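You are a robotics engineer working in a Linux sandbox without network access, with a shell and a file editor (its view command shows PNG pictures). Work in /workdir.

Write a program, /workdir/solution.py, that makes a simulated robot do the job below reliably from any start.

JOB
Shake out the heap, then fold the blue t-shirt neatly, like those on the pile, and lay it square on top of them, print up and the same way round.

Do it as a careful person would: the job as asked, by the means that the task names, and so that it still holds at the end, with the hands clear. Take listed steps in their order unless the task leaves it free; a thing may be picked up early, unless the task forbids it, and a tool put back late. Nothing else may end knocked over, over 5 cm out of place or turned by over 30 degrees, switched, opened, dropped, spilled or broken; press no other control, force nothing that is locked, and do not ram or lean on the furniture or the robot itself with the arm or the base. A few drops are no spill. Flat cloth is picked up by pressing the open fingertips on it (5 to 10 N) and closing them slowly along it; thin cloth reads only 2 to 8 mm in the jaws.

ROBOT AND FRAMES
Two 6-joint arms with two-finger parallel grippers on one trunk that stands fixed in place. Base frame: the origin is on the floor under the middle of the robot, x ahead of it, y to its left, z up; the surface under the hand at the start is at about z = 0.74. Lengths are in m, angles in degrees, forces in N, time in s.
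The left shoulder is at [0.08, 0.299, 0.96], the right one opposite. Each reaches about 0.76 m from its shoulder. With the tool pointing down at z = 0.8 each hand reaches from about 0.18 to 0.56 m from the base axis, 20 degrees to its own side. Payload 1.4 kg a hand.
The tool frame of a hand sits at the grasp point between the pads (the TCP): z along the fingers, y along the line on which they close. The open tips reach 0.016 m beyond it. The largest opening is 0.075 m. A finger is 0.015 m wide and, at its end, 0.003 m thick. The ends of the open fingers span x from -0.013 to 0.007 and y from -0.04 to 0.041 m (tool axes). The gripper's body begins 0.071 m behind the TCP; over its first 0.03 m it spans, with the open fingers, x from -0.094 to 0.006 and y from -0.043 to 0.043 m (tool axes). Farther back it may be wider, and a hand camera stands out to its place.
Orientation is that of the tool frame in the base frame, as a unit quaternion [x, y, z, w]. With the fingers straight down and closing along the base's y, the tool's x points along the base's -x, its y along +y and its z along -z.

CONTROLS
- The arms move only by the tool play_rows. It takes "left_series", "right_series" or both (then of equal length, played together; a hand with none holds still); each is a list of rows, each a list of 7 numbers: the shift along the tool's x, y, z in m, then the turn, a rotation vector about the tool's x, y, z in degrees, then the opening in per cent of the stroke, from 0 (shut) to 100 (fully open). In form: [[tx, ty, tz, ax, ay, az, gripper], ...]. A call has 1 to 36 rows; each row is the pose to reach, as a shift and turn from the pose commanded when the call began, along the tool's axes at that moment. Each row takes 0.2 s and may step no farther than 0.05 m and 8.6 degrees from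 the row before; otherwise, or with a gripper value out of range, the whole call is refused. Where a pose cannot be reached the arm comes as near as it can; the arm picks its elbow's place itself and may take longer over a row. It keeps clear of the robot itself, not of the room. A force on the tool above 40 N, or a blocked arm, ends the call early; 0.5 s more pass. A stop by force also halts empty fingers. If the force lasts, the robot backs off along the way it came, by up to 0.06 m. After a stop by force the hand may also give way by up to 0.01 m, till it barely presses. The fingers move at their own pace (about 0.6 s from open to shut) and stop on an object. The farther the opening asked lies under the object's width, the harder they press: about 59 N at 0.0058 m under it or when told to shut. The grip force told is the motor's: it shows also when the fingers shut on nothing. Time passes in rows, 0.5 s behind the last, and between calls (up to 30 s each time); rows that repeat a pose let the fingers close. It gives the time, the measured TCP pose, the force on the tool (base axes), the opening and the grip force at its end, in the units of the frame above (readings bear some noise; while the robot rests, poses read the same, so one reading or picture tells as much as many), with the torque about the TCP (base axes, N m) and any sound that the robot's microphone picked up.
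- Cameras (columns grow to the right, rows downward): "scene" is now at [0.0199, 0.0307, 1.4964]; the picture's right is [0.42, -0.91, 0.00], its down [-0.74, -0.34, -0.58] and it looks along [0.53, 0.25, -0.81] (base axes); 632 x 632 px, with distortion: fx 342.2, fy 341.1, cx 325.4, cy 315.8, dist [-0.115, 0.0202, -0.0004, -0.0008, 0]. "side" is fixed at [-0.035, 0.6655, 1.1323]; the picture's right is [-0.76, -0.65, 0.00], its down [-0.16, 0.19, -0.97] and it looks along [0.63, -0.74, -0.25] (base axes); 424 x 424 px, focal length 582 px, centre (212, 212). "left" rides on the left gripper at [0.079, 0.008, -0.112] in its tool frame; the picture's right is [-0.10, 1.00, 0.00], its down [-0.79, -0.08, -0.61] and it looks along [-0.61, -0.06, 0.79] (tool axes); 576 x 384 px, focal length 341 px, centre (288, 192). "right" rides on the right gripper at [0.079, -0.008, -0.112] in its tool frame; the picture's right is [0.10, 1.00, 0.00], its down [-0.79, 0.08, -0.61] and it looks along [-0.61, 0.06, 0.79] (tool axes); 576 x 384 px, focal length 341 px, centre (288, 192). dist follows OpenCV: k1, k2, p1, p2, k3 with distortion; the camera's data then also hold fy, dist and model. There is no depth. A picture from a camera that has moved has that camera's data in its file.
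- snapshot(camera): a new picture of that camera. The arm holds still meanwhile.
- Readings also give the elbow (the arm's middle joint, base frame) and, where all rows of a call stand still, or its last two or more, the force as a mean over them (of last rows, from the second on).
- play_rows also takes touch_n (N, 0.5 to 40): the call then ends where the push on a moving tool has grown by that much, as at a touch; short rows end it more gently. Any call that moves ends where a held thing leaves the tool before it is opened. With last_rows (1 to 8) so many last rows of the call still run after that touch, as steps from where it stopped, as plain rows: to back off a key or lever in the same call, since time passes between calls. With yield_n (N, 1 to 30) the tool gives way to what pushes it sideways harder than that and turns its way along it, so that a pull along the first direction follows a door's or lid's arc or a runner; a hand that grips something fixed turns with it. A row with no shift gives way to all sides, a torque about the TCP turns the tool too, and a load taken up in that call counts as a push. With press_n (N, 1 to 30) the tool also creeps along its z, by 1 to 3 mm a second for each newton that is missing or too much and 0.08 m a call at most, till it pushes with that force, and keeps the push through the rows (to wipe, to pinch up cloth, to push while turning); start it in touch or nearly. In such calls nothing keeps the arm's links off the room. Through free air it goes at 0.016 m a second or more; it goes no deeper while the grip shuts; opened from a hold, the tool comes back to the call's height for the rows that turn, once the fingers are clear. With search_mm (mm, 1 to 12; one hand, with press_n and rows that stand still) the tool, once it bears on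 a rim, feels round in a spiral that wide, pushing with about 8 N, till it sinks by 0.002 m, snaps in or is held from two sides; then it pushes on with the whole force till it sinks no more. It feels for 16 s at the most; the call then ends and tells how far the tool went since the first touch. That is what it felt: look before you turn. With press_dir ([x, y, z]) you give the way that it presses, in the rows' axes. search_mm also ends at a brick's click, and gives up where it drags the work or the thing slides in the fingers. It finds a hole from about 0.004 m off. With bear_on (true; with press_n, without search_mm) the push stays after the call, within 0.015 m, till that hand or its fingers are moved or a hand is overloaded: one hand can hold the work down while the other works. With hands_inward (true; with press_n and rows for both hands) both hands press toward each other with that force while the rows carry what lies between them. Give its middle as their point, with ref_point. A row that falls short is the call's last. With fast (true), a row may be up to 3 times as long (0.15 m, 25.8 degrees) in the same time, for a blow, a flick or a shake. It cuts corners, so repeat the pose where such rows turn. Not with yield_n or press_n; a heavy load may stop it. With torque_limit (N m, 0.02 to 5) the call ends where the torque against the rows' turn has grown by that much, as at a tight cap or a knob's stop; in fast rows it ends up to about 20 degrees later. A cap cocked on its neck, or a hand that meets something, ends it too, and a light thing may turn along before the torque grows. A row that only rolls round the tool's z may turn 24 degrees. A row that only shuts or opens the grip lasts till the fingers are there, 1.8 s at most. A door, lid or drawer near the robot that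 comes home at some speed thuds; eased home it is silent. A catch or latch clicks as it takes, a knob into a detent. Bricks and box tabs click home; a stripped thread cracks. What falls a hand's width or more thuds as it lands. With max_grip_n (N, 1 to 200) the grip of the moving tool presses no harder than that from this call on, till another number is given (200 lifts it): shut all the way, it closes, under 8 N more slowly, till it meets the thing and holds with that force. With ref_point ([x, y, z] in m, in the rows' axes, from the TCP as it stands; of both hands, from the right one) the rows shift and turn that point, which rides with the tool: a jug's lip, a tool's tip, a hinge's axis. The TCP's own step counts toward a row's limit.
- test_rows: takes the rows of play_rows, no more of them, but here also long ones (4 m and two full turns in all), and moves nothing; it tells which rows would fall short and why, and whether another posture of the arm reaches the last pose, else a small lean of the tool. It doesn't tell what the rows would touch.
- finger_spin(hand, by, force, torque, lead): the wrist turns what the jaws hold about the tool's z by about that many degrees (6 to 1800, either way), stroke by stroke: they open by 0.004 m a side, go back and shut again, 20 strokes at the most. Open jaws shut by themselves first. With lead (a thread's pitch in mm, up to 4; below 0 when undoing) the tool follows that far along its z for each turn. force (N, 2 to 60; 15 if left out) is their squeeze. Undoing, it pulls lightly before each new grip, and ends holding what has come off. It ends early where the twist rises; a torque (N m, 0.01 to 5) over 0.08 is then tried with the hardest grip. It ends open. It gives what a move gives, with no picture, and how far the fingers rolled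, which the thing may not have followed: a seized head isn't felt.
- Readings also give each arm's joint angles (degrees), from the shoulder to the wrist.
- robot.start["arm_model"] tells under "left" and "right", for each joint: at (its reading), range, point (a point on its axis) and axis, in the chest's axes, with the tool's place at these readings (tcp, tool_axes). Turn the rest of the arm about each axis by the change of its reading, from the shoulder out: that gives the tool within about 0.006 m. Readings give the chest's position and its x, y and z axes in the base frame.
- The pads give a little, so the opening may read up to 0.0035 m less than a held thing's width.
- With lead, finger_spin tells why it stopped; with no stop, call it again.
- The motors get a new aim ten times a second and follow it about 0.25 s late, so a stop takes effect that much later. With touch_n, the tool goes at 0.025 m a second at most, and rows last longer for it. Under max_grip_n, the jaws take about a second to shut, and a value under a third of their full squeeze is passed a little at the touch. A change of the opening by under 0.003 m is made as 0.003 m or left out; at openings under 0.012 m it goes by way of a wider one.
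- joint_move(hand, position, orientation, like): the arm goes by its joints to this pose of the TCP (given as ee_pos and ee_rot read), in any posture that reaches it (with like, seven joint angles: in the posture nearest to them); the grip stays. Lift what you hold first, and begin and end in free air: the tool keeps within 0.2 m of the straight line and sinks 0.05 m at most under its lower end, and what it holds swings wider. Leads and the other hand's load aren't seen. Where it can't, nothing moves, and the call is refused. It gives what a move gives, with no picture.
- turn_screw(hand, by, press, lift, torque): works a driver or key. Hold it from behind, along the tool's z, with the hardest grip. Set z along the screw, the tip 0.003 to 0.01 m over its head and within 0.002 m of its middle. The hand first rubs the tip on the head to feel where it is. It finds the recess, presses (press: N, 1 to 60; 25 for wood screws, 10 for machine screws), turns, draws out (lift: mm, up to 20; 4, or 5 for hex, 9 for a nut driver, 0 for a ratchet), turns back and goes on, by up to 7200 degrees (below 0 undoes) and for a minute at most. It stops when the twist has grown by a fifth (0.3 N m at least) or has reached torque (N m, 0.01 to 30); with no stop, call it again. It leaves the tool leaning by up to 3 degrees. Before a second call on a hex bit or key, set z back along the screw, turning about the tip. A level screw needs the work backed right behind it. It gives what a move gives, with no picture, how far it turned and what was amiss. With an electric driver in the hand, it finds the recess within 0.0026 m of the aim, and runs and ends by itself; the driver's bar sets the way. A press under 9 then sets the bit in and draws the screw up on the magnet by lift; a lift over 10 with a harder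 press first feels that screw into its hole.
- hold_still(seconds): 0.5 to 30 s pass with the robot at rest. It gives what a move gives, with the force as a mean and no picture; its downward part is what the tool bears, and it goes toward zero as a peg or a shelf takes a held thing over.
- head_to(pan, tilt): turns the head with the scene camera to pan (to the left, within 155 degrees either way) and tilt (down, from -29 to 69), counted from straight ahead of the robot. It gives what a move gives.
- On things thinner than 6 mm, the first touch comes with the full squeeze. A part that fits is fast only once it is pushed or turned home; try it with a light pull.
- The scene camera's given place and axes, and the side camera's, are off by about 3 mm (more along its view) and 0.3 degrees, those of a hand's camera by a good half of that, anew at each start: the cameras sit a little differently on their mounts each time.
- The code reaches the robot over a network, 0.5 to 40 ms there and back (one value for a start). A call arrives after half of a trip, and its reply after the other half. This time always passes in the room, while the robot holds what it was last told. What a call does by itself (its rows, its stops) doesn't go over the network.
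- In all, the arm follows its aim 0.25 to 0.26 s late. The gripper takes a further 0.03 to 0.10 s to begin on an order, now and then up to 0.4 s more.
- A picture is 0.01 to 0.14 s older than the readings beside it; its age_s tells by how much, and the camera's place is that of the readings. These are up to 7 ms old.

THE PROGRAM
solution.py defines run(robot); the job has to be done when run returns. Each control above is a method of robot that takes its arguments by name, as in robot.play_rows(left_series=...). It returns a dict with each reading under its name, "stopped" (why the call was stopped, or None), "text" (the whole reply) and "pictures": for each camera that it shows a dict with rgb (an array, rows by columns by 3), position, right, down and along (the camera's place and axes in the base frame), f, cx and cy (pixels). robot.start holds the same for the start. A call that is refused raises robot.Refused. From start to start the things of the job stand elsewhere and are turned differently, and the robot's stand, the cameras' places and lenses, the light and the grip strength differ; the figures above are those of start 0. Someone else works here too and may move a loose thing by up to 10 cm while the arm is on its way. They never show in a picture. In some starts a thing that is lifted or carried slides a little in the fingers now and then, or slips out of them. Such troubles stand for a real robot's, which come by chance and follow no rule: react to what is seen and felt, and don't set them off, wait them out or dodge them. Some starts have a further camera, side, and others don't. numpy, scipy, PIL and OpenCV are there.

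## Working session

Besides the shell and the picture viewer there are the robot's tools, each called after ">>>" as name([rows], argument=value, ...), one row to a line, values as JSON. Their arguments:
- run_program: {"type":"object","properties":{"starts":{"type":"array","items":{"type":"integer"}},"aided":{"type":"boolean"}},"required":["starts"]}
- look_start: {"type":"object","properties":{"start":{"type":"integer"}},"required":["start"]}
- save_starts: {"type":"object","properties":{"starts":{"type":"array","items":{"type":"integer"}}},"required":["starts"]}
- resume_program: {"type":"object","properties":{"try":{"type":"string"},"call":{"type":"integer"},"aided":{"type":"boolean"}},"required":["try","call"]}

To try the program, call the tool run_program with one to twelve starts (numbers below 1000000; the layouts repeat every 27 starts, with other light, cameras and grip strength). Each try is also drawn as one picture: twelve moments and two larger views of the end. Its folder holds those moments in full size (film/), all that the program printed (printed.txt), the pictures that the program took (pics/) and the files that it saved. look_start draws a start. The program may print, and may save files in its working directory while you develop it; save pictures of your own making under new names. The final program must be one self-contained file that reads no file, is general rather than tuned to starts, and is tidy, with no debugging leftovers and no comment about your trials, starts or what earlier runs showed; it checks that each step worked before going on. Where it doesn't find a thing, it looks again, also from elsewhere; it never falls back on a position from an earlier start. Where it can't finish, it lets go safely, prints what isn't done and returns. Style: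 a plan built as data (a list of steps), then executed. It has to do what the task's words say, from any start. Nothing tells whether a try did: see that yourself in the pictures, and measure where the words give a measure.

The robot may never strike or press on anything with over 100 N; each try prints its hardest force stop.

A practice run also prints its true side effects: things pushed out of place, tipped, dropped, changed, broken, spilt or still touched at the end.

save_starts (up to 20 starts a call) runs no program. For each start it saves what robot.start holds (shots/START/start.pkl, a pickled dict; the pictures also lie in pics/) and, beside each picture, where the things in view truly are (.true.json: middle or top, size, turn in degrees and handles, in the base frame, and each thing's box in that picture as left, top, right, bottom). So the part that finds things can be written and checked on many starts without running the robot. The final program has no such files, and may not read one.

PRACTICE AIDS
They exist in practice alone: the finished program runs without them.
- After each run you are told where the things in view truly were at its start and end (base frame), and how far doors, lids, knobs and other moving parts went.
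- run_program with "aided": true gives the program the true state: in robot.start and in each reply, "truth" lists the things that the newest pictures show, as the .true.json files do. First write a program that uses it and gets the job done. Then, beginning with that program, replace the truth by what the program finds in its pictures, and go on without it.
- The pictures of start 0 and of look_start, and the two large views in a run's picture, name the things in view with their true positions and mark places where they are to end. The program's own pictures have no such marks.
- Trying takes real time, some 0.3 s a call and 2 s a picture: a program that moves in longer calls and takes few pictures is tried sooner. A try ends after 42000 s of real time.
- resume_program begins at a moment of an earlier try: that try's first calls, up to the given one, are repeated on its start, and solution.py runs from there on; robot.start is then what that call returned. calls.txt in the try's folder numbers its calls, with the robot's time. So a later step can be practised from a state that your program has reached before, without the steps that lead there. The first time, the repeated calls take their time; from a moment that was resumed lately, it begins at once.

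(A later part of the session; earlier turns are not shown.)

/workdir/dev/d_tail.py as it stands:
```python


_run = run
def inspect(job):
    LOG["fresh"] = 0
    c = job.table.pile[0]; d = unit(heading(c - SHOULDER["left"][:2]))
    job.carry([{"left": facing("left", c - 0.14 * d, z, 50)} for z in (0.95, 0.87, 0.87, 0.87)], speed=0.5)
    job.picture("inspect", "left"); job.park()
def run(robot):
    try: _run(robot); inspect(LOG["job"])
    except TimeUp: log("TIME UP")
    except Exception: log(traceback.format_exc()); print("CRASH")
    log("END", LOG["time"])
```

```bash
cd /workdir && cat dev/p0_head.py dev/p1_arm.py
```

```text
"""Shakes out a t-shirt, folds it like those on the pile and lays it square on top of them.

PLAN, at the end of this file, lists the steps. After each step the hands move clear and the head camera checks its
result; the work then goes on from the last step whose result is in view, so that what went amiss is done again.
"""

import contextlib
import itertools
import math

import cv2
import numpy as np
from scipy import ndimage
from scipy.optimize import least_squares
from scipy.spatial.distance import cdist
from scipy.spatial.transform import Rotation

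TABLE, PILE_TOP, THICKNESS = 0.74, 0.793, 0.024
FOLDED, BOARD = np.array([0.244, 0.215]), np.array([0.30, 0.25])
LENGTH, HALF_WIDTH, CREASE, COLLAR_WIDTH, SUN_RADIUS = 0.47, 0.17, 0.1, 0.103, 0.044
ONE_LAYER, TWO_LAYERS, ALL_LAYERS = 0.0007, 0.0024, 0.0058  # the least that the jaws read on them
HANDS, SIDE = ("left", "right"), {"left": 1, "right": -1}


class Trouble(Exception):
    """A step did not work out."""


def heading(vector):
    return math.degrees(math.atan2(vector[1], vector[0]))


def unit(angle):
    return np.array([math.cos(math.radians(angle)), math.sin(math.radians(angle))])


def wrap(angle):
    return (angle + 180) % 360 - 180


def distance(a, b):
    return float(np.linalg.norm(np.asarray(a) - b))


def to_base(origin, angle, points):
    """Points given along and to the left of a heading, in the base frame."""
    return origin + np.asarray(points) @ np.array([unit(angle), unit(angle + 90)])


def to_local(origin, angle, points):
    return (np.asarray(points) - origin) @ np.array([unit(angle), unit(angle + 90)]).T


# ---------------------------------------------------------------- arm geometry
# A pose is (x, y, z, yaw, tilt, bank): the fingertips are at x, y, z and pinch a ridge that runs along the heading yaw.
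# The fingers lean from straight down by tilt toward that heading, and by bank about the ridge to its left.

SHOULDER = {"left": np.array([0.06, 0.3, 0.96]), "right": np.array([0.06, -0.3, 0.96])}
UPPER_ARM, FOREARM, FOREARM_BEND = 0.264, math.hypot(0.245, 0.06), math.atan2(0.06, 0.245)
JOINT_LOW, JOINT_HIGH = np.array([-140, -60, 6, -82, 10, -110]), np.array([140, 110, 164, 82, 170, 110])
PLATE_LOW, PLATE_HIGH = np.array([-0.3, -0.42, 0.765]), np.array([0.157, 0.42, 0.842])
PINCH_REACH, FINGERTIP, ARM_GAP, NO_PILE = 0.675, 0.016, 0.035, (np.array([9.0, 0.0]), 0)
# An arm is taken as balls round six points along its forearm and these five on its hand, the last at the camera.
HAND_POINTS = np.array([[0, 0, -0.016], [-0.02, 0, -0.061], [-0.042, 0, -0.106], [-0.044, 0, -0.146],
                        [0.079, 0, -0.128]])
RADII_AT_PLATE = np.array([0.04] * 4 + [0.069] * 2 + [0.033, 0.059, 0.059, 0.068, 0.058])
RADII_AT_ARM = np.array([0.075, 0.051, 0.051, 0.051, 0.03, 0.064, 0.025, 0.028, 0.039, 0.044, 0.008])
RADII_AT_PILE = np.array([0.04] * 6 + [-1, 0.018, 0.062, 0.06, 0.034])
RISES_AT_PILE = np.array([0.018] * 6 + [0, 0.018, 0, 0, 0.018])


def tool_axes(poses):
    return Rotation.from_euler("ZXY", poses[..., [3, 5, 4]] * [1, 1, -1] + [0, 0, 180], degrees=True).as_matrix()


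def tool_frame(pose):
    """Place and axes of the tool frame at a pose."""
    axes = tool_axes(pose)
    return pose[:3] - FINGERTIP * axes[:, 2], axes


def pose_of(tip, turn):
    yaw, bank, pitch = turn.as_euler("ZXY", degrees=True)
    return np.array([*tip, yaw, wrap(180 - pitch), bank])


def blend(a, b, share):
    """The pose that lies this share of the shortest way from one pose to another."""
    first, last = (Rotation.from_matrix(tool_axes(pose)) for pose in (a, b))
    return pose_of((a + share * (b - a))[:3], Rotation.from_rotvec(share * (last * first.inv()).as_rotvec()) * first)


def turn_between(a, b):
    """The most that the tool turns while its angles change evenly from one pose to another."""
    yaw, tilt, bank = (b - a)[3:6]
    coupling = max(0, *(-2 * yaw * tilt * math.sin(math.radians(pose[5])) for pose in (a, b)))
    return math.sqrt(yaw**2 + tilt**2 + bank**2 + coupling)


def solve_arm(hand, poses):
    """Joint angles, spare reach, and points along the forearm and hand."""
    axes = tool_axes(poses)
    x, y, z = np.moveaxis(axes, -1, 0)
    wrist = poses[:, :3] - 0.1823 * z - 0.044 * x - SHOULDER[hand]
    swing = np.arctan2(wrist[:, 1], wrist[:, 0])
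    out, up = np.stack([np.cos(swing), np.sin(swing), 0 * swing], axis=-1), np.array([0.0, 0.0, 1.0])
    aside = np.arcsin(np.clip(z[:, 1] * out[:, 0] - z[:, 0] * out[:, 1], -1, 1))
    pitch = np.arctan2(-z[:, 2], (z * out).sum(axis=1))
    r, h = (wrist * out).sum(axis=1) - 0.02 - 0.074 * np.cos(pitch), wrist[:, 2] + 0.074 * np.sin(pitch)
    d = np.clip(np.hypot(r, h), 0.02, UPPER_ARM + FOREARM - 1e-6)
    upper = np.arctan2(h, r) + np.arccos((UPPER_ARM**2 + d * d - FOREARM**2) / (2 * UPPER_ARM * d))
    fore = upper - np.arccos((d * d - UPPER_ARM**2 - FOREARM**2) / (2 * UPPER_ARM * FOREARM)) - FOREARM_BEND
    level = -out * np.sin(pitch)[:, None] - up * np.cos(pitch)[:, None]
    roll = np.arctan2(-(y * level).sum(axis=1), (x * level).sum(axis=1))
    joints = np.stack([swing, np.pi / 2 - upper, upper - fore, pitch + fore, np.pi / 2 + aside, roll], axis=-1)
    elbow = out * (0.02 + UPPER_ARM * np.cos(upper))[:, None] + up * UPPER_ARM * np.sin(upper)[:, None]
    forearm_end = out * (r + 0.02)[:, None] + up * h[:, None]
    arm = np.stack([elbow + t * (forearm_end - elbow) for t in (0, 0.25, 0.5, 0.75, 1)] + [wrist], axis=1)
    on_hand = poses[:, None, :3] + np.einsum("kj,nij->nki", HAND_POINTS, axes)
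    points = np.concatenate([SHOULDER[hand] + arm, on_hand], axis=1)
    return np.degrees(joints), UPPER_ARM + FOREARM - np.hypot(r, h), points


def arm_gaps(left_poses, right_poses):
    """The gap between the arms for each left pose (rows) with each right pose (columns)."""
    left, right = solve_arm("left", left_poses)[2], solve_arm("right", right_poses)[2]
    gaps = cdist(left.reshape(-1, 3), right.reshape(-1, 3)).reshape(*left.shape[:2], *right.shape[:2])
    return (gaps - RADII_AT_ARM[:, None, None] - RADII_AT_ARM).min(axis=(1, 3))


# Changes to try on a pose that is not allowed, the smallest first.
TURNS = np.array(sorted(itertools.product([0], [0], [0], range(-120, 121, 6), range(-120, 121, 3), [0]),
                        key=np.linalg.norm), float)
BANKED_TURNS = np.array(sorted(itertools.product([0], [0], [0, 0.015, 0.03], *[range(-60, 61, 6)] * 3),
                               key=lambda turn: math.hypot(1200 * turn[2], *turn[3:])))


def facing(hand, point, z, tilt=8.0, yaw=None):
    """A pose over a point with the hand facing away from its shoulder, or turned from there toward yaw."""
    away = heading(np.asarray(point[:2]) - SHOULDER[hand][:2])
    return np.array([point[0], point[1], z, away + (0 if yaw is None else np.clip(yaw - away, -95, 95)), tilt, 0])


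# ---------------------------------------------------------------- moving

class Arms:
    """Plays paths of poses and keeps track of what each hand was last told."""

    def __init__(self, robot):
        self.robot, self.reading = robot, robot.start
        self.pose, self.frame, self.unsure, self.pile = {}, {}, set(), NO_PILE
        self.opening = {hand: 100.0 if self.width(hand) > 0.01 else 0.0 for hand in HANDS}
        for hand in HANDS:
            self.adopt_reading(hand)

    def position(self, hand):
        turn = Rotation.from_quat(self.reading[hand + "_ee_rot"])
        return self.reading[hand + "_ee_pos"] + turn.apply([0, 0, FINGERTIP])

    def width(self, hand):
        return self.reading[hand + "_gripper_width"]

    def holds(self, hand):
        return self.opening[hand] < 10 and self.width(hand) > ONE_LAYER

    def adopt_reading(self, hand):
        turn = Rotation.from_quat(self.reading[hand + "_ee_rot"])
        self.pose[hand] = pose_of(self.position(hand), turn)
        self.frame[hand] = (np.array(self.reading[hand + "_ee_pos"]), turn.as_matrix())
        self.unsure.add(hand)

    def anchor(self, hand):
        """Tells a hand its pose outright, so that later shifts start from a known place."""
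        place, axes = self.frame[hand]
        orientation = Rotation.from_matrix(axes).as_quat()
        self.reading = self.robot.joint_move(hand=hand, position=place.tolist(), orientation=orientation.tolist())
        self.unsure.discard(hand)

    def allowed(self, hand, poses):
        """Which poses are in reach and keep the hand off table, pile, base plate and its own shoulder."""
        joints, spare, points = solve_arm(hand, poses)
        to_plate = np.linalg.norm(points - np.clip(points, PLATE_LOW, PLATE_HIGH), axis=-1) - RADII_AT_PLATE
        beside_pile = np.linalg.norm((np.abs(to_local(*self.pile, points[..., :2])) - FOLDED / 2).clip(0), axis=-1)
        ground = np.where(beside_pile[:, 6:7] < 0.015, PILE_TOP + 0.012, TABLE)
        heights = points[..., 2] + (ground - poses[:, 2:3]).clip(0)
        to_pile = np.hypot(beside_pile, (heights - PILE_TOP - RISES_AT_PILE).clip(0)) - RADII_AT_PILE
        to_shoulder = np.linalg.norm(points[:, 4:] - SHOULDER[hand], axis=-1)
        return ((spare > 0.006) & np.all((joints > JOINT_LOW) & (joints < JOINT_HIGH), axis=1)
                & (np.abs(poses[:, 4] - 55) < 71) & (np.abs(poses[:, 5]) < 85) & (heights[:, -1] > TABLE + 0.038)
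                & (to_plate.min(axis=1) > 0.008) & (to_pile.min(axis=1) > 0) & (to_shoulder.min(axis=1) > 0.12))

    def near_poses(self, hand, pose, count):
        """Some allowed poses at this place, or else at the nearest place that has any; the least turned first."""
        pose, turns = np.array(pose, float), BANKED_TURNS if pose[5] else TURNS
        for _ in range(40):
            options = np.empty((0, 6))
            for some in np.split(turns, [200, 1000]):
                options = np.vstack([options, (pose + some)[self.allowed(hand, pose + some)]])
                if len(options) >= count:
                    break
            if len(options):
                return options[:count]
            away = pose[:2] - SHOULDER[hand][:2]
            too_far = np.linalg.norm(away) > 0.5 and pose[0] > 0.24
            pose[:2] += 0.006 * (-away / np.linalg.norm(away) if too_far else unit(0))
        raise Trouble(f"the {hand} hand cannot reach its place")

    def resolved(self, wishes):
        """Allowed poses near the wished ones that keep the arms apart, and the gap between the arms."""
        poses = {hand: np.array(wishes.get(hand, self.pose[hand]), float)[None] for hand in HANDS}
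        if all(self.allowed(hand, poses[hand])[0] for hand in wishes) and arm_gaps(*poses.values()) > ARM_GAP:
            return {hand: poses[hand][0] for hand in wishes}, ARM_GAP
        for count, stride in ((6, 1), (60, 1), (300, 5)):
            left, right = (self.near_poses(hand, poses[hand][0], count)[::stride] if hand in wishes else poses[hand]
                           for hand in HANDS)
            gaps = arm_gaps(left, right)
            if gaps.max() > ARM_GAP:
                break
        turned = [np.linalg.norm((some - poses[hand])[:, 3:], axis=1) for hand, some in zip(HANDS, (left, right))]
        cost = np.hypot(turned[0][:, None], turned[1]) + 3000 * np.maximum(ARM_GAP - gaps, 0)
        i, j = np.unravel_index(np.argmin(cost), cost.shape)
        return {hand: pose for hand, pose in zip(HANDS, (left[i], right[j])) if hand in wishes}, gaps[i, j]

    def rows_through(self, paths, step, turn):
        """Pose and opening of each hand, row by row, along waypoints (pose, opening); None keeps what was."""
        def needed(a, b):
            steps = max(distance(a[hand][:3], b[hand][:3]) for hand in a) / step
            turns = max(turn_between(a[hand], b[hand]) for hand in a) / turn
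            return max(1, math.ceil(max(steps, turns) - 0.03))

        def settled(row):
            poses = self.resolved({hand: state[:6] for hand, state in row.items()})[0]
            return {hand: np.append(poses[hand], row[hand][6]) for hand in row}

        def between(a, b, count):
            return [{hand: a[hand] + (b[hand] - a[hand]) * k / count for hand in a} for k in range(1, count + 1)]

        def after(state, pose, opening):
            return np.append(state[:6] if pose is None else pose, state[6] if opening is None else opening)

        rows = [{hand: np.append(self.pose[hand], self.opening[hand]) for hand in paths}]
        for waypoint in zip(*paths.values()):
            goal = {hand: after(rows[-1][hand], *change) for hand, change in zip(paths, waypoint)}
            if all(pose is None for pose, _ in waypoint):
                rows.append(goal)
                continue
            goal = settled(goal)
            for row in [settled(row) for row in between(rows[-1], goal, needed(rows[-1], goal))[:-1]] + [goal]:
                rows += between(rows[-1], row, needed(rows[-1], row))
        return rows[1:]

    def play(self, paths, speed=0.225):
        """Moves the named hands together through their waypoints."""
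        fast, shortfalls = speed > 0.24, 0
        limits = speed * 0.2, min(24.0, 34 * speed) if fast else 8.0
        rows = self.rows_through(paths, *limits)
        while rows:
            played = self.play_rows(rows[:36], fast)
            rows = rows[played:]
            if self.reading["stopped"]:
                raise Trouble(self.reading["stopped"])
            if "out of reach" in self.reading["text"]:
                shortfalls += 1
                if shortfalls > 4:
                    raise Trouble("an arm keeps falling short of its path")
                rest = {hand: [(row[hand][:6], row[hand][6]) for row in rows] for hand in paths}
                rows = self.rows_through(rest, *limits)

    def play_rows(self, rows, fast):
        """Plays rows in one call and returns how many of them were played."""
        series = {}
        for hand in rows[0]:
            origin, axes = self.frame[hand]
            series[hand + "_series"] = [
                [*((tool_frame(row[hand])[0] - origin) @ axes).tolist(),
                 *Rotation.from_matrix(axes.T @ tool_axes(row[hand])).as_rotvec(degrees=True).tolist(),
                 float(np.clip(row[hand][6], 0, 100))] for row in rows]
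        self.reading = self.robot.play_rows(**series, fast=fast)
        cut_short = self.reading["stopped"] or "out of reach" in self.reading["text"]
        last = len(rows) - 1
        if cut_short:
            last = int(np.argmin([sum(distance(row[hand][:3], self.position(hand)) for hand in row) for row in rows]))
        for hand, state in rows[last].items():
            self.pose[hand], self.opening[hand], self.frame[hand] = state[:6].copy(), state[6], tool_frame(state)
        log_move(self, rows[0], rows)  # DEV
        if cut_short:
            for hand in rows[0]:
                self.adopt_reading(hand)
        return last + 1

    def shifted(self, hand, by=(0, 0), up=0.0, back=0.0):
        """The hand's pose, moved along the table, raised and drawn back along the fingers."""
        return self.pose[hand] + [*([*by, up] - back * tool_axes(self.pose[hand])[:, 2]), 0, 0, 0]
```

```bash
cd /workdir && sed -n 470,900p dev/p3_job.py; cat dev/d_resume.py; cat dev/build.sh
```

```text
    def loose_end(self):
        """Where to take the shirt next.

        Mostly that is the end that hung lowest; now and then another one, so that no tangle keeps coming back.
        """
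        if self.hem_toward == self.spreading.angle - 90:
            turns = (-90 if self.lines % 3 else -40, 0, 90)
        else:
            turns = (0, -90, 90) if self.hem_toward is None else (60, -60)
        for turn in turns:
            points = self.reachable({"left": self.shirt.tip_toward(self.spreading.angle + turn)})
            if points:
                return points["left"]
        return self.spot("left", self.spreading.at((0.35, 0.15)))

    def shoulders(self, strip):
        """Points in the upper corners of the strip."""
        sides = self.shirt.inside_edges(strip, 0.04, 0.022)
        return {hand: self.shirt.inside_top(strip, strip.own(point)[1], 0.016) for hand, point in sides.items()}

    def way_to_room(self, packet):
        """How far the folded shirt should be drawn by its corner for the right hand to fit between it and the pile."""
        for way in np.arange(0, 0.085, 0.01):
            drawn = packet.moved(*way * unit(DRAG_HEADING))
            room = np.linalg.norm((np.abs(to_local(*self.table.pile, drawn.at((0.07, -0.26)))) - FOLDED / 2).clip(0))
            if room > 0.04 or drawn.origin[0] < 0.415:
                break
        return way

    def grown_pile(self):
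        """The pile with the cloth that has been added to it, or None."""
        stack = self.sun_due is not None and self.table.stack(self.view)
        return stack if stack and area(stack.mask & (self.bare_pile.field < -0.004)) > 0.001 else None

    def follow(self, template, guess):
        """Where a part of the shirt's outline has got to, seen past the arms that hold it."""
        shirt = self.table.shirt(self.picture("drawn"), TABLE + 0.007, behind_arms=True)
        if shirt is None:
            raise Trouble("the shirt is not in sight")
        return template.follow(shirt, guess)[1]

    # ------------------------------------------------------------ checks
    # Each check returns what the next step needs, or nothing.

    def tolerance(self):
        """How far a measured size or edge may be off. It widens with each folding, as a camera may err to one side."""
        return 0.022 + 0.002 * min(self.halvings, 4)

    def sees_things(self):
        return self.table and (self.shirt or self.grown_pile())

    def lies_beside_pile(self):
        return self.shirt and self.sun_due is None and self.grips({"left": self.spot("left", SHOULDER["left"][:2])})

    def is_shaken(self):
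        return self.shaken and self.lies_beside_pile()

    def shows_hem(self):
        if self.hem_toward == self.flat.angle:
            return self.layings < 5 and self.shirt.area > 0.132 and self.hem_grips()
        return self.layings < 2 and self.hem_grips()

    def lies_flat(self):
        if self.shirt.sun is None and 0 < self.layings < 6 and self.shirt.area > 0.143:
            return NEAR_PART.fit(self.shirt, self.flat.angle)[1]
        return self.lies_on_back()

    def lies_on_back(self):
        shirt = self.shirt
        if not self.layings or shirt.sun_area < 0.005 or shirt.area < 0.11:
            return None
        misfit, body = NEAR_PART.fit(shirt, self.flat.angle)
        collar = shirt.collar(body)
        log("  flat misfit %.4f area %.3f sun %.4f" % (misfit, shirt.area, shirt.sun_area), body.origin, body.angle, body.own(shirt.sun))  # DEV
        if collar is None or misfit > 0.007:
            return None
        if distance(body.own(shirt.sun), SUN) > 0.03 or distance(collar, shirt.sun) < 0.135:
            return None
        shoulder = Placing(shirt.sun, heading(shirt.sun - collar)).at((0.028 - SUN[0], -0.005 - CREASE))
        log("  shoulder depth %.3f" % shirt.depth(shoulder))  # DEV
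        return (shoulder, body.at((LENGTH, -0.02 - CREASE))) if shirt.depth(shoulder) > -0.012 else None

    def has_one_side_in(self):
        shirt = self.shirt
        if shirt.sun is not None or not 0.12 < shirt.area < 0.155:
            return None
        misfit, body = ONE_SIDE.fit(shirt, self.face_down.angle)
        collar = shirt.collar(body)
        log("  one side misfit %.4f area %.3f" % (misfit, shirt.area), body.origin, body.angle, collar is not None and body.own(collar))  # DEV
        return body if misfit < 0.0056 and collar is not None and abs(body.own(collar)[1]) < 0.023 else None

    def is_strip(self):
        shirt = self.shirt
        middle, angle, size = shirt.box(self.strip.angle)
        strip = Placing(middle, angle).moved(-size[0] / 2, 0)
        collar = shirt.collar(strip)
        log("  strip", strip.origin, angle, size, "fill %.2f" % (shirt.area / size.prod()), collar is not None and strip.own(collar))  # DEV
        neat = np.all(np.abs(size - (LENGTH, STRIP_WIDTH)) < (0.025, 0.02)) and shirt.area > 0.88 * size.prod()
        centred = collar is None or abs(strip.own(collar)[1]) < 0.028
        return (strip, size[0]) if neat and centred and shirt.sun is None else None

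    def strip_is_near(self):
        found = self.is_strip()
        reach = SHOULDER_REACH + 0.025 + 0.02 * self.draws
        return found if found and distance(self.shoulders(found[0])["right"], SHOULDER["right"][:2]) < reach else None

    def is_packet(self):
        shirt = self.shirt
        if shirt.sun_area < 0.0042:
            return None
        middle, angle, size = shirt.box(heading(shirt.points.mean(axis=0) - shirt.sun))
        packet = Placing(middle, angle)
        sticking_out = (np.abs(packet.own(shirt.outline)) - size / 2).max()
        log("  packet", middle, angle, size, "fill %.2f out %.3f" % (shirt.area / size.prod(), sticking_out), packet.own(shirt.sun))  # DEV
        square = shirt.area > 0.86 * size.prod() and sticking_out < 0.015
        neat = square and np.all(np.abs(size - FOLDED) < self.tolerance())
        return (packet, size) if neat and abs(packet.own(shirt.sun)[1]) < 0.025 else None

    def packet_points_away(self):
        found = self.is_packet()
        turned = found and abs(found[0].angle - PACKET_HEADING) < 20
        return found if turned and self.way_to_room(found[0]) < 0.045 else None

    def lies_on_pile(self):
        stack = not self.shirt and self.grown_pile()
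        if not stack or not 0.0042 < stack.sun_area < 0.008:
            return False
        added, eye = stack.outline[self.bare_pile.depth(stack.outline) < -0.006], self.view["position"]
        # The outline in view may be the upper or the lower edge of the added cloth.
        edges = [added + (added - eye[:2]) * lower / (eye[2] - PILE_TOP) for lower in (-0.006, 0.012)]
        overhang = (np.abs(to_local(*self.table.pile, edges)) - FOLDED / 2).max(axis=2).min(axis=0).max(initial=0)
        log("  stack overhang %.3f sun %.4f added %.4f" % (overhang, stack.sun_area, area(stack.mask & (self.bare_pile.field < -0.004))), to_local(self.sun_due, self.table.pile[1], stack.sun))  # DEV
        return max(overhang, *np.abs(to_local(self.sun_due, self.table.pile[1], stack.sun)) + 0.004) < self.tolerance()

    # ------------------------------------------------------------ steps

    def survey(self, _):
        """Turns the head till it sees table, pile and shirt."""
        self.park()
        for pan, tilt in ((3, 55), (15, 50), (-15, 52), (0, 45), (0, 65)):
            self.robot.head_to(pan=pan, tilt=tilt)
            view = self.picture("survey")
            try:
                self.lay_out(Table(view))
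            except Trouble:
                continue
            if self.table.shirt(view, TABLE):
                return
        raise Trouble("the pile and the shirt are not both in sight")

    def fetch(self, _):
        """Lifts the shirt with the right hand, off the pile if it lies there, and puts it in front of the robot."""
        if self.shirt:
            self.pinch({"right": self.spot("right", self.shirt.points.mean(axis=0))})
        else:
            self.shirt, pile = self.table.stack(self.view), Placing(*self.table.pile)
            middle = pile.at(pile.own(self.shirt.points.mean(axis=0)).clip(-0.04, 0.04))
            self.pinch({"right": within_reach("right", middle, 0.62)}, level=PILE_TOP + 0.002)
        way = [facing("right", self.spreading.at((along, 0.12)), z, tilt)
               for along, z, tilt in ((0.1, 1.3, 80), (0.3, 1.25, 80), (0.3, 0.79, 10))]
        self.carry([{"right": pose} for pose in (self.arms.shifted("right", up=0.2), *way)], speed=0.3)
        self.check_hold(["right"])
        self.release(["right"])
        self.sun_due, self.shaken = None, False

    def shake_out(self, _):
        """Lifts the heap by its near edge, shakes it and lays it down in a line."""
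        shirt = self.shirt
        near_edge = shirt.tip_toward(heading(SHOULDER["left"][:2] / 2 - shirt.points.mean(axis=0)))
        self.pinch({"left": self.spot("left", near_edge)})
        self.lay_line()
        self.shaken = True

    def spread(self, _):
        """Lays the shirt out by its cuffs, or else by two ends that lie far apart."""
        ends = self.cuff_grips()
        if not ends:
            self.pinch({"left": self.loose_end()})
            self.lay_line()
            LOG["tag"] = "line"  # DEV
            self.look()
            if not self.shirt:
                raise Trouble("the shirt is not in sight")
            ends = {hand: self.spot(hand, self.shirt.tip_toward(self.spreading.angle + turn))
                    for hand, turn in zip(HANDS, (0, 180))}
        if distance(*ends.values()) > 0.3:
            self.lay_across(ends)

    def turn_on_back(self, body):
        self.layings += 1
        self.turn_over(*body.at([(0.065, -0.185), (LENGTH, -0.15)]), self.flat.moved(0, 0.2), TURN_OVER)

    def fold_far_side(self, crease):
        """Lifts the shirt along a crease, so that the side beyond it falls behind, and lays it on its face."""
        self.turn_over(*crease, self.face_down.moved(0, CREASE), TURN_FOLDED, two_layers=["right"])
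        self.hem_toward, self.layings, self.draws, self.scoops = None, 0, 0, 0

    def fold_near_side(self, body):
        """Takes the near cuff and hem corner, draws the shirt closer by them and turns that side over onto the back."""
        def stage(frame, own, height, bank):
            points = {hand: frame.at(own[k]) - errors[hand][:2] for k, hand in enumerate(HANDS)}
            return along_crease(points, frame.angle, height, bank)

        def on_arc(angle):
            cos, sin = unit(angle)
            heights = 0.016 + np.array([1 if cos > 0 else sin, sin]) * (0.006 + 0.3 * (last - flat)[:, 1])
            return stage(body, (first + last) / 2 + cos * (first - last) / 2, heights, 12 * cos - 22)

        arms, shirt = self.arms, self.shirt
        points = {"left": self.spot("left", shirt.tip_toward(body.angle - 100)),
                  "right": self.spot("right", shirt.tip_near(body.at((LENGTH + 0.01, -HALF_WIDTH - 0.01))))}
        own = np.array([body.own(points[hand]) for hand in HANDS])
        log("  own", own.ravel())  # DEV
        own[1, 0] = max(own[1, 0], LENGTH - 0.018)
        errors = self.pinch_exactly(points, {"left": (body.angle, 5), "right": (body.angle + 180, 5)})
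        goal = self.strip.moved(self.strip.own(body.origin)[0] / 2, max(0, 0.225 - self.strip.at(own[0])[0]))
        self.carry([{hand: at_height(arms.pose[hand], TABLE + 0.014) for hand in HANDS},
                    stage(goal, own, 0.018, -10), stage(goal, own, (0.1, 0.018), -10),
                    stage(goal, own + [[0, 0.02], [0, 0]], (0.09, 0.018), -10)], speed=0.15)
        far_edge = [body.own(shirt.inside_edges(body, along, 0.002)["left"])[1] for along in (0.1, 0.41)]
        body = self.follow(shirt.template(body, (-1, -0.04)), goal.moved(0, -0.015))
        first = np.array([body.own((arms.position(hand) + errors[hand])[:2]) for hand in HANDS])
        flat = np.array([[first[0, 0], own[0, 1]], first[1]])
        last = flat * [1, -1] + np.outer(np.subtract(far_edge, STRIP_WIDTH), [0, 2]) + [[0.012, -0.002], [0.0, 0.004]]
        last[1, 1] = max(last[1, 1], first[1, 1] + 0.08)  # a narrower flap springs back
        log("  drawn", body.origin, body.angle, first.ravel(), last.ravel())  # DEV
        self.carry([on_arc(angle) for angle in range(30, 181, 30)], speed=0.15)
        self.catch_up()
        self.check_hold(HANDS)
        self.picture("draped")  # DEV
        self.brush_off(body.angle + 90, [(0.015, 0.012), (0.04, 0.02), (0.05, 0.06)])

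    def draw_closer(self, found):
        """Swings the strip's upper end toward the robot, so that the right hand reaches its near shoulder."""
        def swung(point, turn):
            return to_base(pivot, turn, point - pivot)

        strip, length = found
        self.draws += 1
        pivot, shoulder = strip.at((length - 0.08, 0)), self.shoulders(strip)["right"]
        point = self.shirt.inside_edges(strip, 0.075, 0.01)["right"]
        turn = next((turn for turn in range(3, 20) if swung(point, turn)[0] < 0.26
                     or distance(swung(shoulder, turn), SHOULDER["right"][:2]) < SHOULDER_REACH), 20)
        self.pinch_exactly({"left": point}, {"left": (strip.angle + 90, 5)})
        first = self.arms.pose["left"]
        last = first + [*(swung(point, turn + 2) - point), 0, turn, 0, 0]
        self.carry([{"left": at_height(pose, TABLE + 0.012)} for pose in (first, last, last)], speed=0.1)
        self.release(["left"], press=0.015)

    def fold_in_half(self, found):
        """Takes the shoulders, draws the strip taut by them and lays them on the corners of the hem."""
        def on_arc(hand, share, height):
            return at_height(first[hand] + share * (last[hand] - first[hand]), TABLE + height - last_errors[hand][2])

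        arms, shirt, (strip, length) = self.arms, self.shirt, found
        self.halvings += 1
        angle, shoulders, draw = strip.angle, self.shoulders(strip), 0.05 * unit(strip.angle + 180)
        log("  shoulders", shoulders)  # DEV
        leans = {"left": (angle + 65, 25), "right": (angle + 100, 15)}
        last_errors = self.sight(self.grips(shirt.inside_edges(strip, length - 0.115, 0.03), leans))
        errors = self.pinch_exactly(shoulders, {"left": (angle + 65, 3), "right": (angle + 122, 20)})
        first = {hand: arms.pose[hand] + [*draw, 0, 0, 0, 0] for hand in HANDS}
        self.carry([{hand: at_height(poses[hand], TABLE + 0.022 - errors[hand][2]) for hand in HANDS}
                    for poses in (arms.pose, first)], speed=0.15)
        drawn = self.follow(shirt.template(strip, (0.185, -1)), strip.moved(-0.05, 0))
        hem = drawn.moved(length - 0.002, strip.own(sum(shirt.inside_edges(strip, length - 0.05, 0).values()) / 2)[1])
        held = {hand: (arms.position(hand) + errors[hand])[:2] for hand in HANDS}
        log("  hem", hem.origin, hem.angle, [hem.own(held[hand]) for hand in HANDS], [strip.own(shoulders[hand]) for hand in HANDS])  # DEV
        middle = (hem.own(sum(held.values()) / 2) + strip.own(sum(shoulders.values()) / 2))[1] / 2 - 0.01
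        span = max(distance(*held.values()), distance(*shoulders.values())) + 0.008
        last = {}
        for hand, bank in zip(HANDS, (0, 30)):
            landing = hem.at((0.004 * SIDE[hand] - strip.own(shoulders[hand])[0], middle + SIDE[hand] * span / 2))
            last[hand] = np.array([*landing - last_errors[hand][:2], 0, *leans[hand], bank])
        self.carry([{hand: on_arc(hand, share, height) for hand in HANDS} for share, height in HALVING], speed=0.2)
        self.catch_up()
        self.check_hold(HANDS)
        self.picture("draped")  # DEV
        self.brush_off(hem.angle, [(0.015, 0.008), (0.055, 0.014), (0.06, 0.06)])
        self.picture("draped")  # DEV
        self.comb(hem.moved(0.015, 0), 0.11, last_errors["left"])

    def turn_packet(self, found):
        """Draws the folded shirt round by a corner till the collar points away and there is room beside it."""
        arms, (packet, size) = self.arms, found
        corner, inward = packet.at((-size[0] / 2, size[1] / 2 - 0.04)), packet.angle + 15
        self.scoop({"left": corner}, {"left": inward}, 0, 0.028, ONE_LAYER)
        start, pivot, turn = arms.pose["left"][:2], packet.at((-0.02, -0.115)), PACKET_HEADING - packet.angle
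        poses = [lying("left", to_base(pivot, share * turn, start - pivot), TABLE + 0.02,
                       inward + share * turn, SCOOP_BANK - 46 * share) for share in np.linspace(0, 1, 5)]
        way = self.way_to_room(Placing(to_base(pivot, turn, packet.origin - pivot), PACKET_HEADING))
        log("  turned", to_base(pivot, turn, packet.origin - pivot), "way", way)  # DEV
        poses.append(poses[-1] + [*way * unit(PACKET_HEADING + DRAG_HEADING), 0, 0, 0, 0])
        self.carry([{"left": pose} for pose in poses], speed=0.15)
        self.picture("draped")  # DEV
        self.slip_out("left", PACKET_HEADING + 180, 0.004)

    def lay_on_pile(self, found):
        """Lifts the folded shirt by its sides, next to the collar, and draws it onto the pile."""
        def inward(frame, skew=SCOOP_SKEW):
            return {hand: frame.angle + (skew - 90) * SIDE[hand] for hand in HANDS}

        def stage(frame, height, laid, bank=SCOOP_BANK, lifted=1.0):
            """Poses that have the fold so high over a frame's origin, with a share of the shirt laid down."""
            poses = {}
            for hand, (length, out) in held.items():
                point = frame.at((laid * length - (1 - laid) * 0.037, out))
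                z = felt[hand] + height + 0.018 + (length - 0.003) * (1 - laid**1.4)
                poses[hand] = lying(hand, point, z, inward(frame)[hand], bank)
                if hand not in flat:  # stretched out, this hand points away from its shoulder and curls its edge inward
                    curl = max(0.0, frame.angle - heading(point - SHOULDER[hand][:2])) * laid
                    point = within_reach(hand, to_base(point, frame.angle, (-0.014 * laid, 0.04 * laid)), 0.757)
                    turn = [0, 0, 0, 12 + curl / 2, 0, -1 - curl]
                    stretched = facing(hand, point, z + 0.03 * laid, 80 - 20 * laid) + turn
                    poses[hand] = blend(poses[hand], stretched, lifted)
            return poses

        arms, (packet, size), rise = self.arms, found, PILE_TOP - TABLE
        start, goal = packet.moved(-size[0] / 2, 0), Placing(*self.table.pile).moved(0.004 - size[0] / 2, 0)
        flat = HANDS if distance(goal.at((0.175, -0.09)), SHOULDER["right"][:2]) < 0.68 else HANDS[:1]
        again, self.scoops = min(self.scoops, 3), self.scoops + 1
        sun = start.own(self.shirt.sun)  # the farther it lies from the fold, the shorter is the lower half
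        edges = self.shirt.inside_edges(start, min(0.175, 0.212 - 0.7 * sun[0]) - 0.01 * (again % 2), 0)
        felt, bites = self.scoop(edges, inward(start, 0), SCOOP_SKEW, 0.042, ALL_LAYERS - 0.0005 * again)
        apart = {hand: (0.8 * bites[hand] - 0.012) * unit(start.angle + 90 * SIDE[hand]) for hand in HANDS}
        taut = {hand: at_height(arms.shifted(hand, apart[hand]), felt[hand] + 0.016) for hand in HANDS}
        self.carry([taut, taut], speed=0.2)
        start = start.moved(*start.own(sun_near(self.picture("scooped"), self.shirt.sun, TABLE + THICKNESS)) - sun)
        held = {hand: start.own(arms.position(hand)[:2]) for hand in HANDS}
        aim = goal.moved(-0.003, 0.01, -2.5) if "right" in flat else goal.moved(0.001, 0.003, 3)
        log("  held", held, "sun", sun, felt)  # DEV
        hanging = start.moved(0.09, 0)
        self.carry([stage(start, 0, laid, lifted=1 - laid) for laid in (1, 0.7, 0.4)]
                   + [stage(hanging, rise + 0.03, 0)], speed=0.2)
        self.bare_pile, self.sun_due = self.table.stack(self.view), goal.at(sun)
        self.carry([stage(hanging.toward(aim, share), rise + 0.03, 0) for share in (0.33, 0.67, 0.9, 1, 1)], speed=0.2)
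        for tolerance in (0.011, 0.015, math.inf):
            self.check_hold(HANDS)
            self.picture("hanging")  # DEV
            self.carry([stage(aim, rise + 0.012 * laid, laid, SCOOP_BANK + 8 * laid)
                        for laid in np.linspace(0, 1, 7)], speed=0.18)
            self.catch_up()
            self.carry([{hand: arms.shifted(hand, up=-0.025) for hand in flat}], speed=0.1)
            self.touch_down(flat)
            off = goal.own(sun_near(self.picture("placed held"), self.sun_due, PILE_TOP + THICKNESS)) - sun
            log("  off", (off * 1000).round())  # DEV
            self.side_look("placed held")  # DEV
            if np.abs(off).max() < tolerance:
                break
            self.carry([{hand: arms.shifted(hand, up=0.04) for hand in HANDS}]
                       + [stage(aim, rise + 0.025, laid) for laid in (0.7, 0.4, 0.1)], speed=0.2)
            aim = aim.moved(*-0.8 * off.clip(-0.03, 0.03))
            self.carry([stage(aim, rise + 0.03, 0)] * 3, speed=0.2)
        if "right" not in flat:
            self.picture("placed held", "right")  # DEV
            self.drop_edge()
            self.picture("placed held")  # DEV
        for hand in reversed(flat):
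            self.slip_out(hand, goal.angle + 90 * SIDE[hand], 0.012)
            self.picture("placed held")  # DEV
        self.side_look("placed held")  # DEV
        if "right" not in flat:
            self.park()
            self.picture("placed held")  # DEV
            self.stroke(Placing(*self.table.pile), felt["right"] + rise)

    def side_look(self, tag):  # DEV
        try: self.table.pile[0][0] < 0.6 and log_look(self.robot.snapshot(camera="side"), tag)  # DEV
        except self.robot.Refused: pass  # DEV

    def let_go(self):
        """Lowers whatever is held onto the table, opens the hands and takes them clear."""
        arms = self.arms
        for _ in range(4):
            try:
                empty = [hand for hand in HANDS if arms.opening[hand] < 10 and not arms.holds(hand)]
                if empty:
                    arms.play({hand: [(None, 50)] for hand in empty})
                holding = [hand for hand in HANDS if arms.holds(hand)]
                if self.spreading and any(arms.pose[hand][2] > 0.82 for hand in holding):
                    places = {"left": self.spreading.at((0.4, 0.1)), "right": self.spreading.at((0.12, 0.1))}
                    self.carry([{hand: facing(hand, places[hand], TABLE + 0.04) for hand in holding}], speed=0.3)
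                if holding:
                    self.release(holding)
                    self.hem_toward = None
                return self.park()
            except (Trouble, self.robot.Refused):
                continue


# Each step: its name, its action, the check that shows it done, and how often it may be tried in a row.
PLAN = [
    ("find the pile and the shirt", Job.survey, Job.sees_things, 3),
    ("bring the shirt in front of the robot", Job.fetch, Job.lies_beside_pile, 5),
    ("shake out the heap", Job.shake_out, Job.is_shaken, 5),
    ("spread the shirt", Job.spread, Job.shows_hem, 40),
    ("swing it out flat", Job.lay_by_hem, Job.lies_flat, 5),
    ("turn it on its back", Job.turn_on_back, Job.lies_on_back, 3),
    ("fold its far side in", Job.fold_far_side, Job.has_one_side_in, 3),
    ("fold its near side in", Job.fold_near_side, Job.is_strip, 3),
    ("draw it closer", Job.draw_closer, Job.strip_is_near, 4),
    ("fold it in half", Job.fold_in_half, Job.is_packet, 3),
    ("turn it round", Job.turn_packet, Job.packet_points_away, 4),
    ("lay it on the pile", Job.lay_on_pile, Job.lies_on_pile, 5),
]
ON_TABLE, FRESH_START, MOST_ACTIONS = range(1, len(PLAN) - 1), 3, 90


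def next_step(job, tried):
    """The step that follows the last one whose result is in view, and what that one's check has found."""
    def check(step):
        try:
            return (step not in ON_TABLE or job.shirt and job.sun_due is None) and PLAN[step][2](job)
        except Trouble:
            return None

    step, found = next(((step + 1, found) for step in range(tried, -1, -1) if (found := check(step))), (0, None))
    if step == tried + 1 and step in ON_TABLE and (ahead := check(step)):
        return step + 1, ahead
    return step, found


def run(robot):
    robot = Counting(robot)  # DEV
    job, step, found, tries = Job(robot), 0, None, 0
    LOG["job"] = job  # DEV
    for _ in range(MOST_ACTIONS):
        name, action, _, most_tries = PLAN[step]
        log("STEP", name, "t", job.arms.reading["time"])  # DEV
        print(f"{job.arms.reading['time']:.0f} s: {name}")
        try:


def resume(job):
    LOG["limit"] = job.arms.reading["time"]; LOG["resumed"] = 1
    job.hem_toward, job.shaken, job.layings = job.flat.angle, True, 1
    job.halvings = 1
    SEEN = SEEN_AT[min(SEEN_AT, key=lambda t: abs(t - job.robot.start["time"]))]
    for hand in HANDS: job.errors_seen[hand] += [np.array(e) for e in SEEN[hand]]
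    job.arms.opening = dict.fromkeys(HANDS, 50.0)
    return len(PLAN) - 2
cd /workdir/dev; cat p0_head.py d_log.py p1_arm.py p2_see.py p3_job.py seen_now.py d_resume.py d_tail.py > ../solution.py
```

```bash
cd /workdir && cat dev/ed.py && cat dev/farv.py && cat dev/mock2.py | head -80 && ls runs | tail -8 && cat dev/judge.py
```

```text
def sub(path, old, new, count=1):
    path='/workdir/dev/'+path; s=open(path).read(); assert s.count(old)>=1,(path,old); assert count!=1 or s.count(old)==1,(path,old,'many'); open(path,'w').write(s.replace(old,new))
def between(path, a, b, new):
    path='/workdir/dev/'+path; s=open(path).read(); i=s.index(a); j=s.index(b,i) if b else len(s); open(path,'w').write(s[:i]+new+s[j:])
def line(path, start, new, n=1):
    """replace the statement (n lines) that begins with this text"""
    path='/workdir/dev/'+path; L=open(path).read().split('\n')
    k=[i for i,l in enumerate(L) if l.strip().startswith(start)]
    assert len(k)==1,(start,k); k=k[0]
    ind=L[k][:len(L[k])-len(L[k].lstrip())]
    L[k:k+n]=[ind+l if l else l for l in new.strip('\n').split('\n')]
    open(path,'w').write('\n'.join(L))
"""farv.py RUN [cams]: close views of the laying"""
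import sys,glob,numpy as np,cv2
sys.path.insert(0,'/workdir/dev')
import geo
from ends import true_pile
from tops import sheet,looks,rundirs
ims=[]; cams=(sys.argv[2] if len(sys.argv)>2 else 'scene,side,right,left').split(',')
tags=(sys.argv[3] if len(sys.argv)>3 else 'hanging,placed held,smoothed,final,inspect').split(',')
for r in sys.argv[1].split(','):
  for d in rundirs(r):
    c,a=true_pile(int(d.split('start')[-1])%27)
    for l,p in looks(d):
        kind=p.split('_')[-1][:-4]
        if l['tag'] not in tags or kind not in cams: continue
        cam=geo.load(p)
        if kind in('scene','side'):
            u,v=geo.project(cam,np.array([*c,0.825])); k=2.3 if kind=='scene' else 1.6
            im=cv2.warpAffine(cam['rgb'],np.array([[k,0,156-k*u],[0,k,115-k*v]]),(312,230),flags=cv2.INTER_CUBIC)
        else: im=cv2.resize(cam['rgb'],(312,208),interpolation=cv2.INTER_AREA)
        cv2.putText(im,f"{r} {l['n']} {l['tag']}",(4,14),0,0.5,(255,255,0),1); ims.append(im)
sheet(ims,5)
"""Kinematic stand-in with synthetic pictures: runs every step of the plan."""
import sys,pickle,glob,json,os,numpy as np,cv2,time
from scipy.spatial.transform import Rotation as Rot
sys.path.insert(0,'/workdir/dev')
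def loadcam(p):
    cam=json.load(open(p.replace('.png','.json'))); cam={k:(np.array(v) if isinstance(v,list) else v) for k,v in cam.items()}; cam['rgb']=cv2.imread(p)[...,::-1].copy(); return cam
class Mock:
    class Refused(Exception): pass
    def __init__(s,start,pic):
        s.start=pickle.load(open(f'/workdir/shots/{start}/start.pkl','rb')); s.r={k:v for k,v in s.start.items() if k!='pictures'}; s.pic=pic; s.r['stopped']=None; s.r['text']=''
    def play_rows(s,fast=False,**kw):
        n=0
        for h in ('left','right'):
            rows=kw.get(h+'_series')
            if not rows: continue
            assert 1<=len(rows)<=36; n=len(rows); prev=np.zeros(7); k=3 if fast else 1
            for r in rows:
                r=np.array(r); assert np.linalg.norm(r[:3]-prev[:3])<=0.05*k,(r,prev)
                a=np.degrees((Rot.from_rotvec(prev[3:6],degrees=True).inv()*Rot.from_rotvec(r[3:6],degrees=True)).magnitude()); assert a<=8.6*k,(a,r,prev); prev=r
            R=Rot.from_quat(s.r[h+'_ee_rot']); s.r[h+'_ee_pos']=list(np.array(s.r[h+'_ee_pos'])+R.apply(r[:3])); s.r[h+'_ee_rot']=list((R*Rot.from_rotvec(r[3:6],degrees=True)).as_quat())
            s.r[h+'_gripper_width']=max(0.006,r[6]*0.00075)
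        s.r['time']=round(s.r['time']+0.2*n+0.6,1)
        return dict(s.r,pictures={})
    def joint_move(s,hand,position,orientation):
        s.r[hand+'_ee_pos']=position; s.r[hand+'_ee_rot']=orientation; return dict(s.r,pictures={})
    def head_to(s,**kw): return dict(s.r,pictures={})
    def hold_still(s,**kw): return dict(s.r,pictures={})
    def snapshot(s,camera):
        if camera=='side': raise s.Refused()
        return dict(s.r,pictures={camera:loadcam(s.pic)})
if __name__=='__main__':
    src=open('/workdir/solution.py').read()
    os.makedirs('/workdir/tmp/mock',exist_ok=True); os.chdir('/workdir/tmp/mock')
    if os.path.exists('log.txt'): os.remove('log.txt')
    g={}; exec(compile(src,'/workdir/solution.py','exec'),g)
    class Fake:
        def __init__(s,st):
            GRID=g['GRID']; t=[t for f in glob.glob(f'/workdir/shots/{st}/pics/*.true.json') for t in json.load(open(f))['things'] if t['name']=='folded blue t-shirt' and t['centre'][2]>0.775]
            s.pile=(np.array(t[0]['centre'][:2]),(t[0]['yaw']+90+90)%180-90) if t else (np.array([0.725,-0.13]),45.)
            rot=st in (8,13,15,23,25)
            s.top=((GRID.sum(-1)>0.31)&(GRID.sum(-1)<1.15)&(GRID[...,0]>0.18)) if rot else ((GRID[...,0]>(0.26 if s.pile[0][0]>0.46 else 0.21))&(GRID[...,0]<0.8)&(abs(GRID[...,1]-0.03)<0.55))
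            s.top_depth=g['Shape'](s.top).depth
            s.free=g['Shape'](s.top&~np.all(np.abs(g['to_local'](*s.pile,GRID)+[0.008,0])<g['BOARD']/2+0.004,axis=-1))
        def find_pile(s,cam): return s.pile
    RealTable=g['Table']
    for st in map(int,sys.argv[1].split(',')):
        pic=f'/workdir/keep/survey/{st}.png'
        g['Table']=RealTable if os.path.exists(pic) else (lambda cam:Fake(st))
        if not os.path.exists(pic): pic=f'/workdir/shots/{st}/pics/000_scene.png'
        g['LOG']['limit']=1e9
        job=g['Job'](g['Counting'](Mock(st,pic)))
        def synth(poly,frame,up=True,sun=None):
            m=np.zeros(g['CELLS'],np.uint8); P=((frame.at(np.array(poly))-g['CORNER'])/g['CELL'])[:,::-1].round().astype(np.int32); cv2.fillPoly(m,[P],1)
            sh=g['Shape'](m>0); sh.sun=frame.at(sun or g['SUN']) if up else None; sh.sun_area=0.006*up; sh.marks={}; g['reading_error']=lambda *a:np.zeros(6); job.table.shirt=lambda cam,z=0,t=0,behind_arms=0:sh; g["sun_near"]=lambda c,n,z:n; job.shirt=sh; return sh
        half=[g[k] for k in ('BACK_NECK','COLLAR','SEAM','CUFF_TOP','CUFF_LOW','ARMPIT','HEM')]
        full=half+[(a,-b) for a,b in half[::-1]]
        DEV=[]
        orig=job.arms.resolved
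        def spy(w):
            p,gap=orig(w)
            for h in w: DEV.append((h[0],np.linalg.norm((p[h]-w[h])[:3]),np.linalg.norm((p[h]-w[h])[3:]),gap,np.array(w[h]),p[h]))
            return p,gap
        job.arms.resolved=spy
        def step(name,f):
            t=time.process_time(); t0=job.arms.reading['time']; g['log']('STEP',name); DEV.clear()
            try: f(); res='ok'
            except g['Trouble'] as e: res='TROUBLE '+str(e)
            job.let_go()
            print(name,res,'%.0fs cpu%.1f'%(job.arms.reading['time']-t0,time.process_time()-t),'d%.0f a%.0f g%.0f'%(1000*max(d[1] for d in DEV),max(d[2] for d in DEV),1000*min(d[3] for d in DEV)) if DEV else '',end=' | ',flush=True)
            if name in sys.argv[2:]:
                print()
                for d in DEV:
                    if d[1]>0.001 or d[2]>8: print('   ',d[0],d[4].round(2),(d[5]-d[4]).round(3),'%.3f'%d[3])
        step('survey',lambda:job.survey(0)); g['LOG']['tag']='x'; job.look()
        if 'all' in sys.argv:
            job.shirt=None; step('fetch',lambda:job.fetch(0))
            synth(full,job.flat,False); step('shake',lambda:job.shake_out(0)); job.hem_toward=job.flat.angle; step('spread',lambda:job.spread(0))
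            def hem1():
                job.lay_across({'left':job.spreading.at((0.45,0.33)),'right':job.spreading.at((0.02,0.04))}); job.park()
                job.lay_by_hem({'left':job.spreading.at((0.4,0.27)),'right':job.spreading.at((0.1,0.27))}); job.park()
059_start306
059_start308
059_start310
059_start312
059_start320
059_start322
060_start305
061_start320
"""judge.py RUN: true corners of the shirt in the true pile's frame (mm), and packet sizes"""
import sys,pickle,numpy as np,math
sys.path.insert(0,'/workdir/dev')
from tops import rundirs
np.set_printoptions(linewidth=200)
for pat in sys.argv[1:]:
  for d in rundirs(pat):
    L=pickle.load(open(d+'/looks.pkl','rb')); pile=None; out=[]
    for l in L:
        T=l['truth'] or []
        p=[t for t in T if t['name'].startswith('folded') and t['centre'][2]>0.775]
        if p: pile=p[0]
        s=[t for t in T if t['name']=='blue t-shirt']
        if not s or 'corners' not in s[0] or l['tag'] not in('packet','final','placed held','smoothed'): continue
        s=s[0]; c=np.array(s['corners'])[:,:2]; sides=np.linalg.norm(c-np.roll(c,1,0),axis=1)
        if l['tag']=='packet': line=f"packet sides {(sides*1000).round().astype(int)} high {1000*(s['top_z']-0.74):.0f}"
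        else:
            a=math.radians((pile['yaw']+90+90)%180-90); R=np.array([[math.cos(a),-math.sin(a)],[math.sin(a),math.cos(a)]])
            own=lambda q:((np.array(q)[...,:2]-pile['centre'][:2])@R*1000).round().astype(int)
            line=f"{l['tag']} corners {sorted(own(c).tolist(),key=lambda q:(q[0]>0,q[1]))} neck {own(s['neck'])} hem {own(s['own_corners'][:2]).tolist()} high {1000*(s['top_z']-0.793):.0f} mean {1000*(s['centre'][2]-0.793):.0f}"
        if not out or out[-1]!=line: out.append(line)
    if out: print(d.split('/')[-1]); print('\n'.join('   '+o for o in out))
```

```bash
cd /workdir && python3 dev/farv.py 061 && tail -40 runs/061*/printed.txt
```

```text
192 s: find the pile and the shirt
194 s: lay it on the pile
The shirt lies folded on the pile.
```

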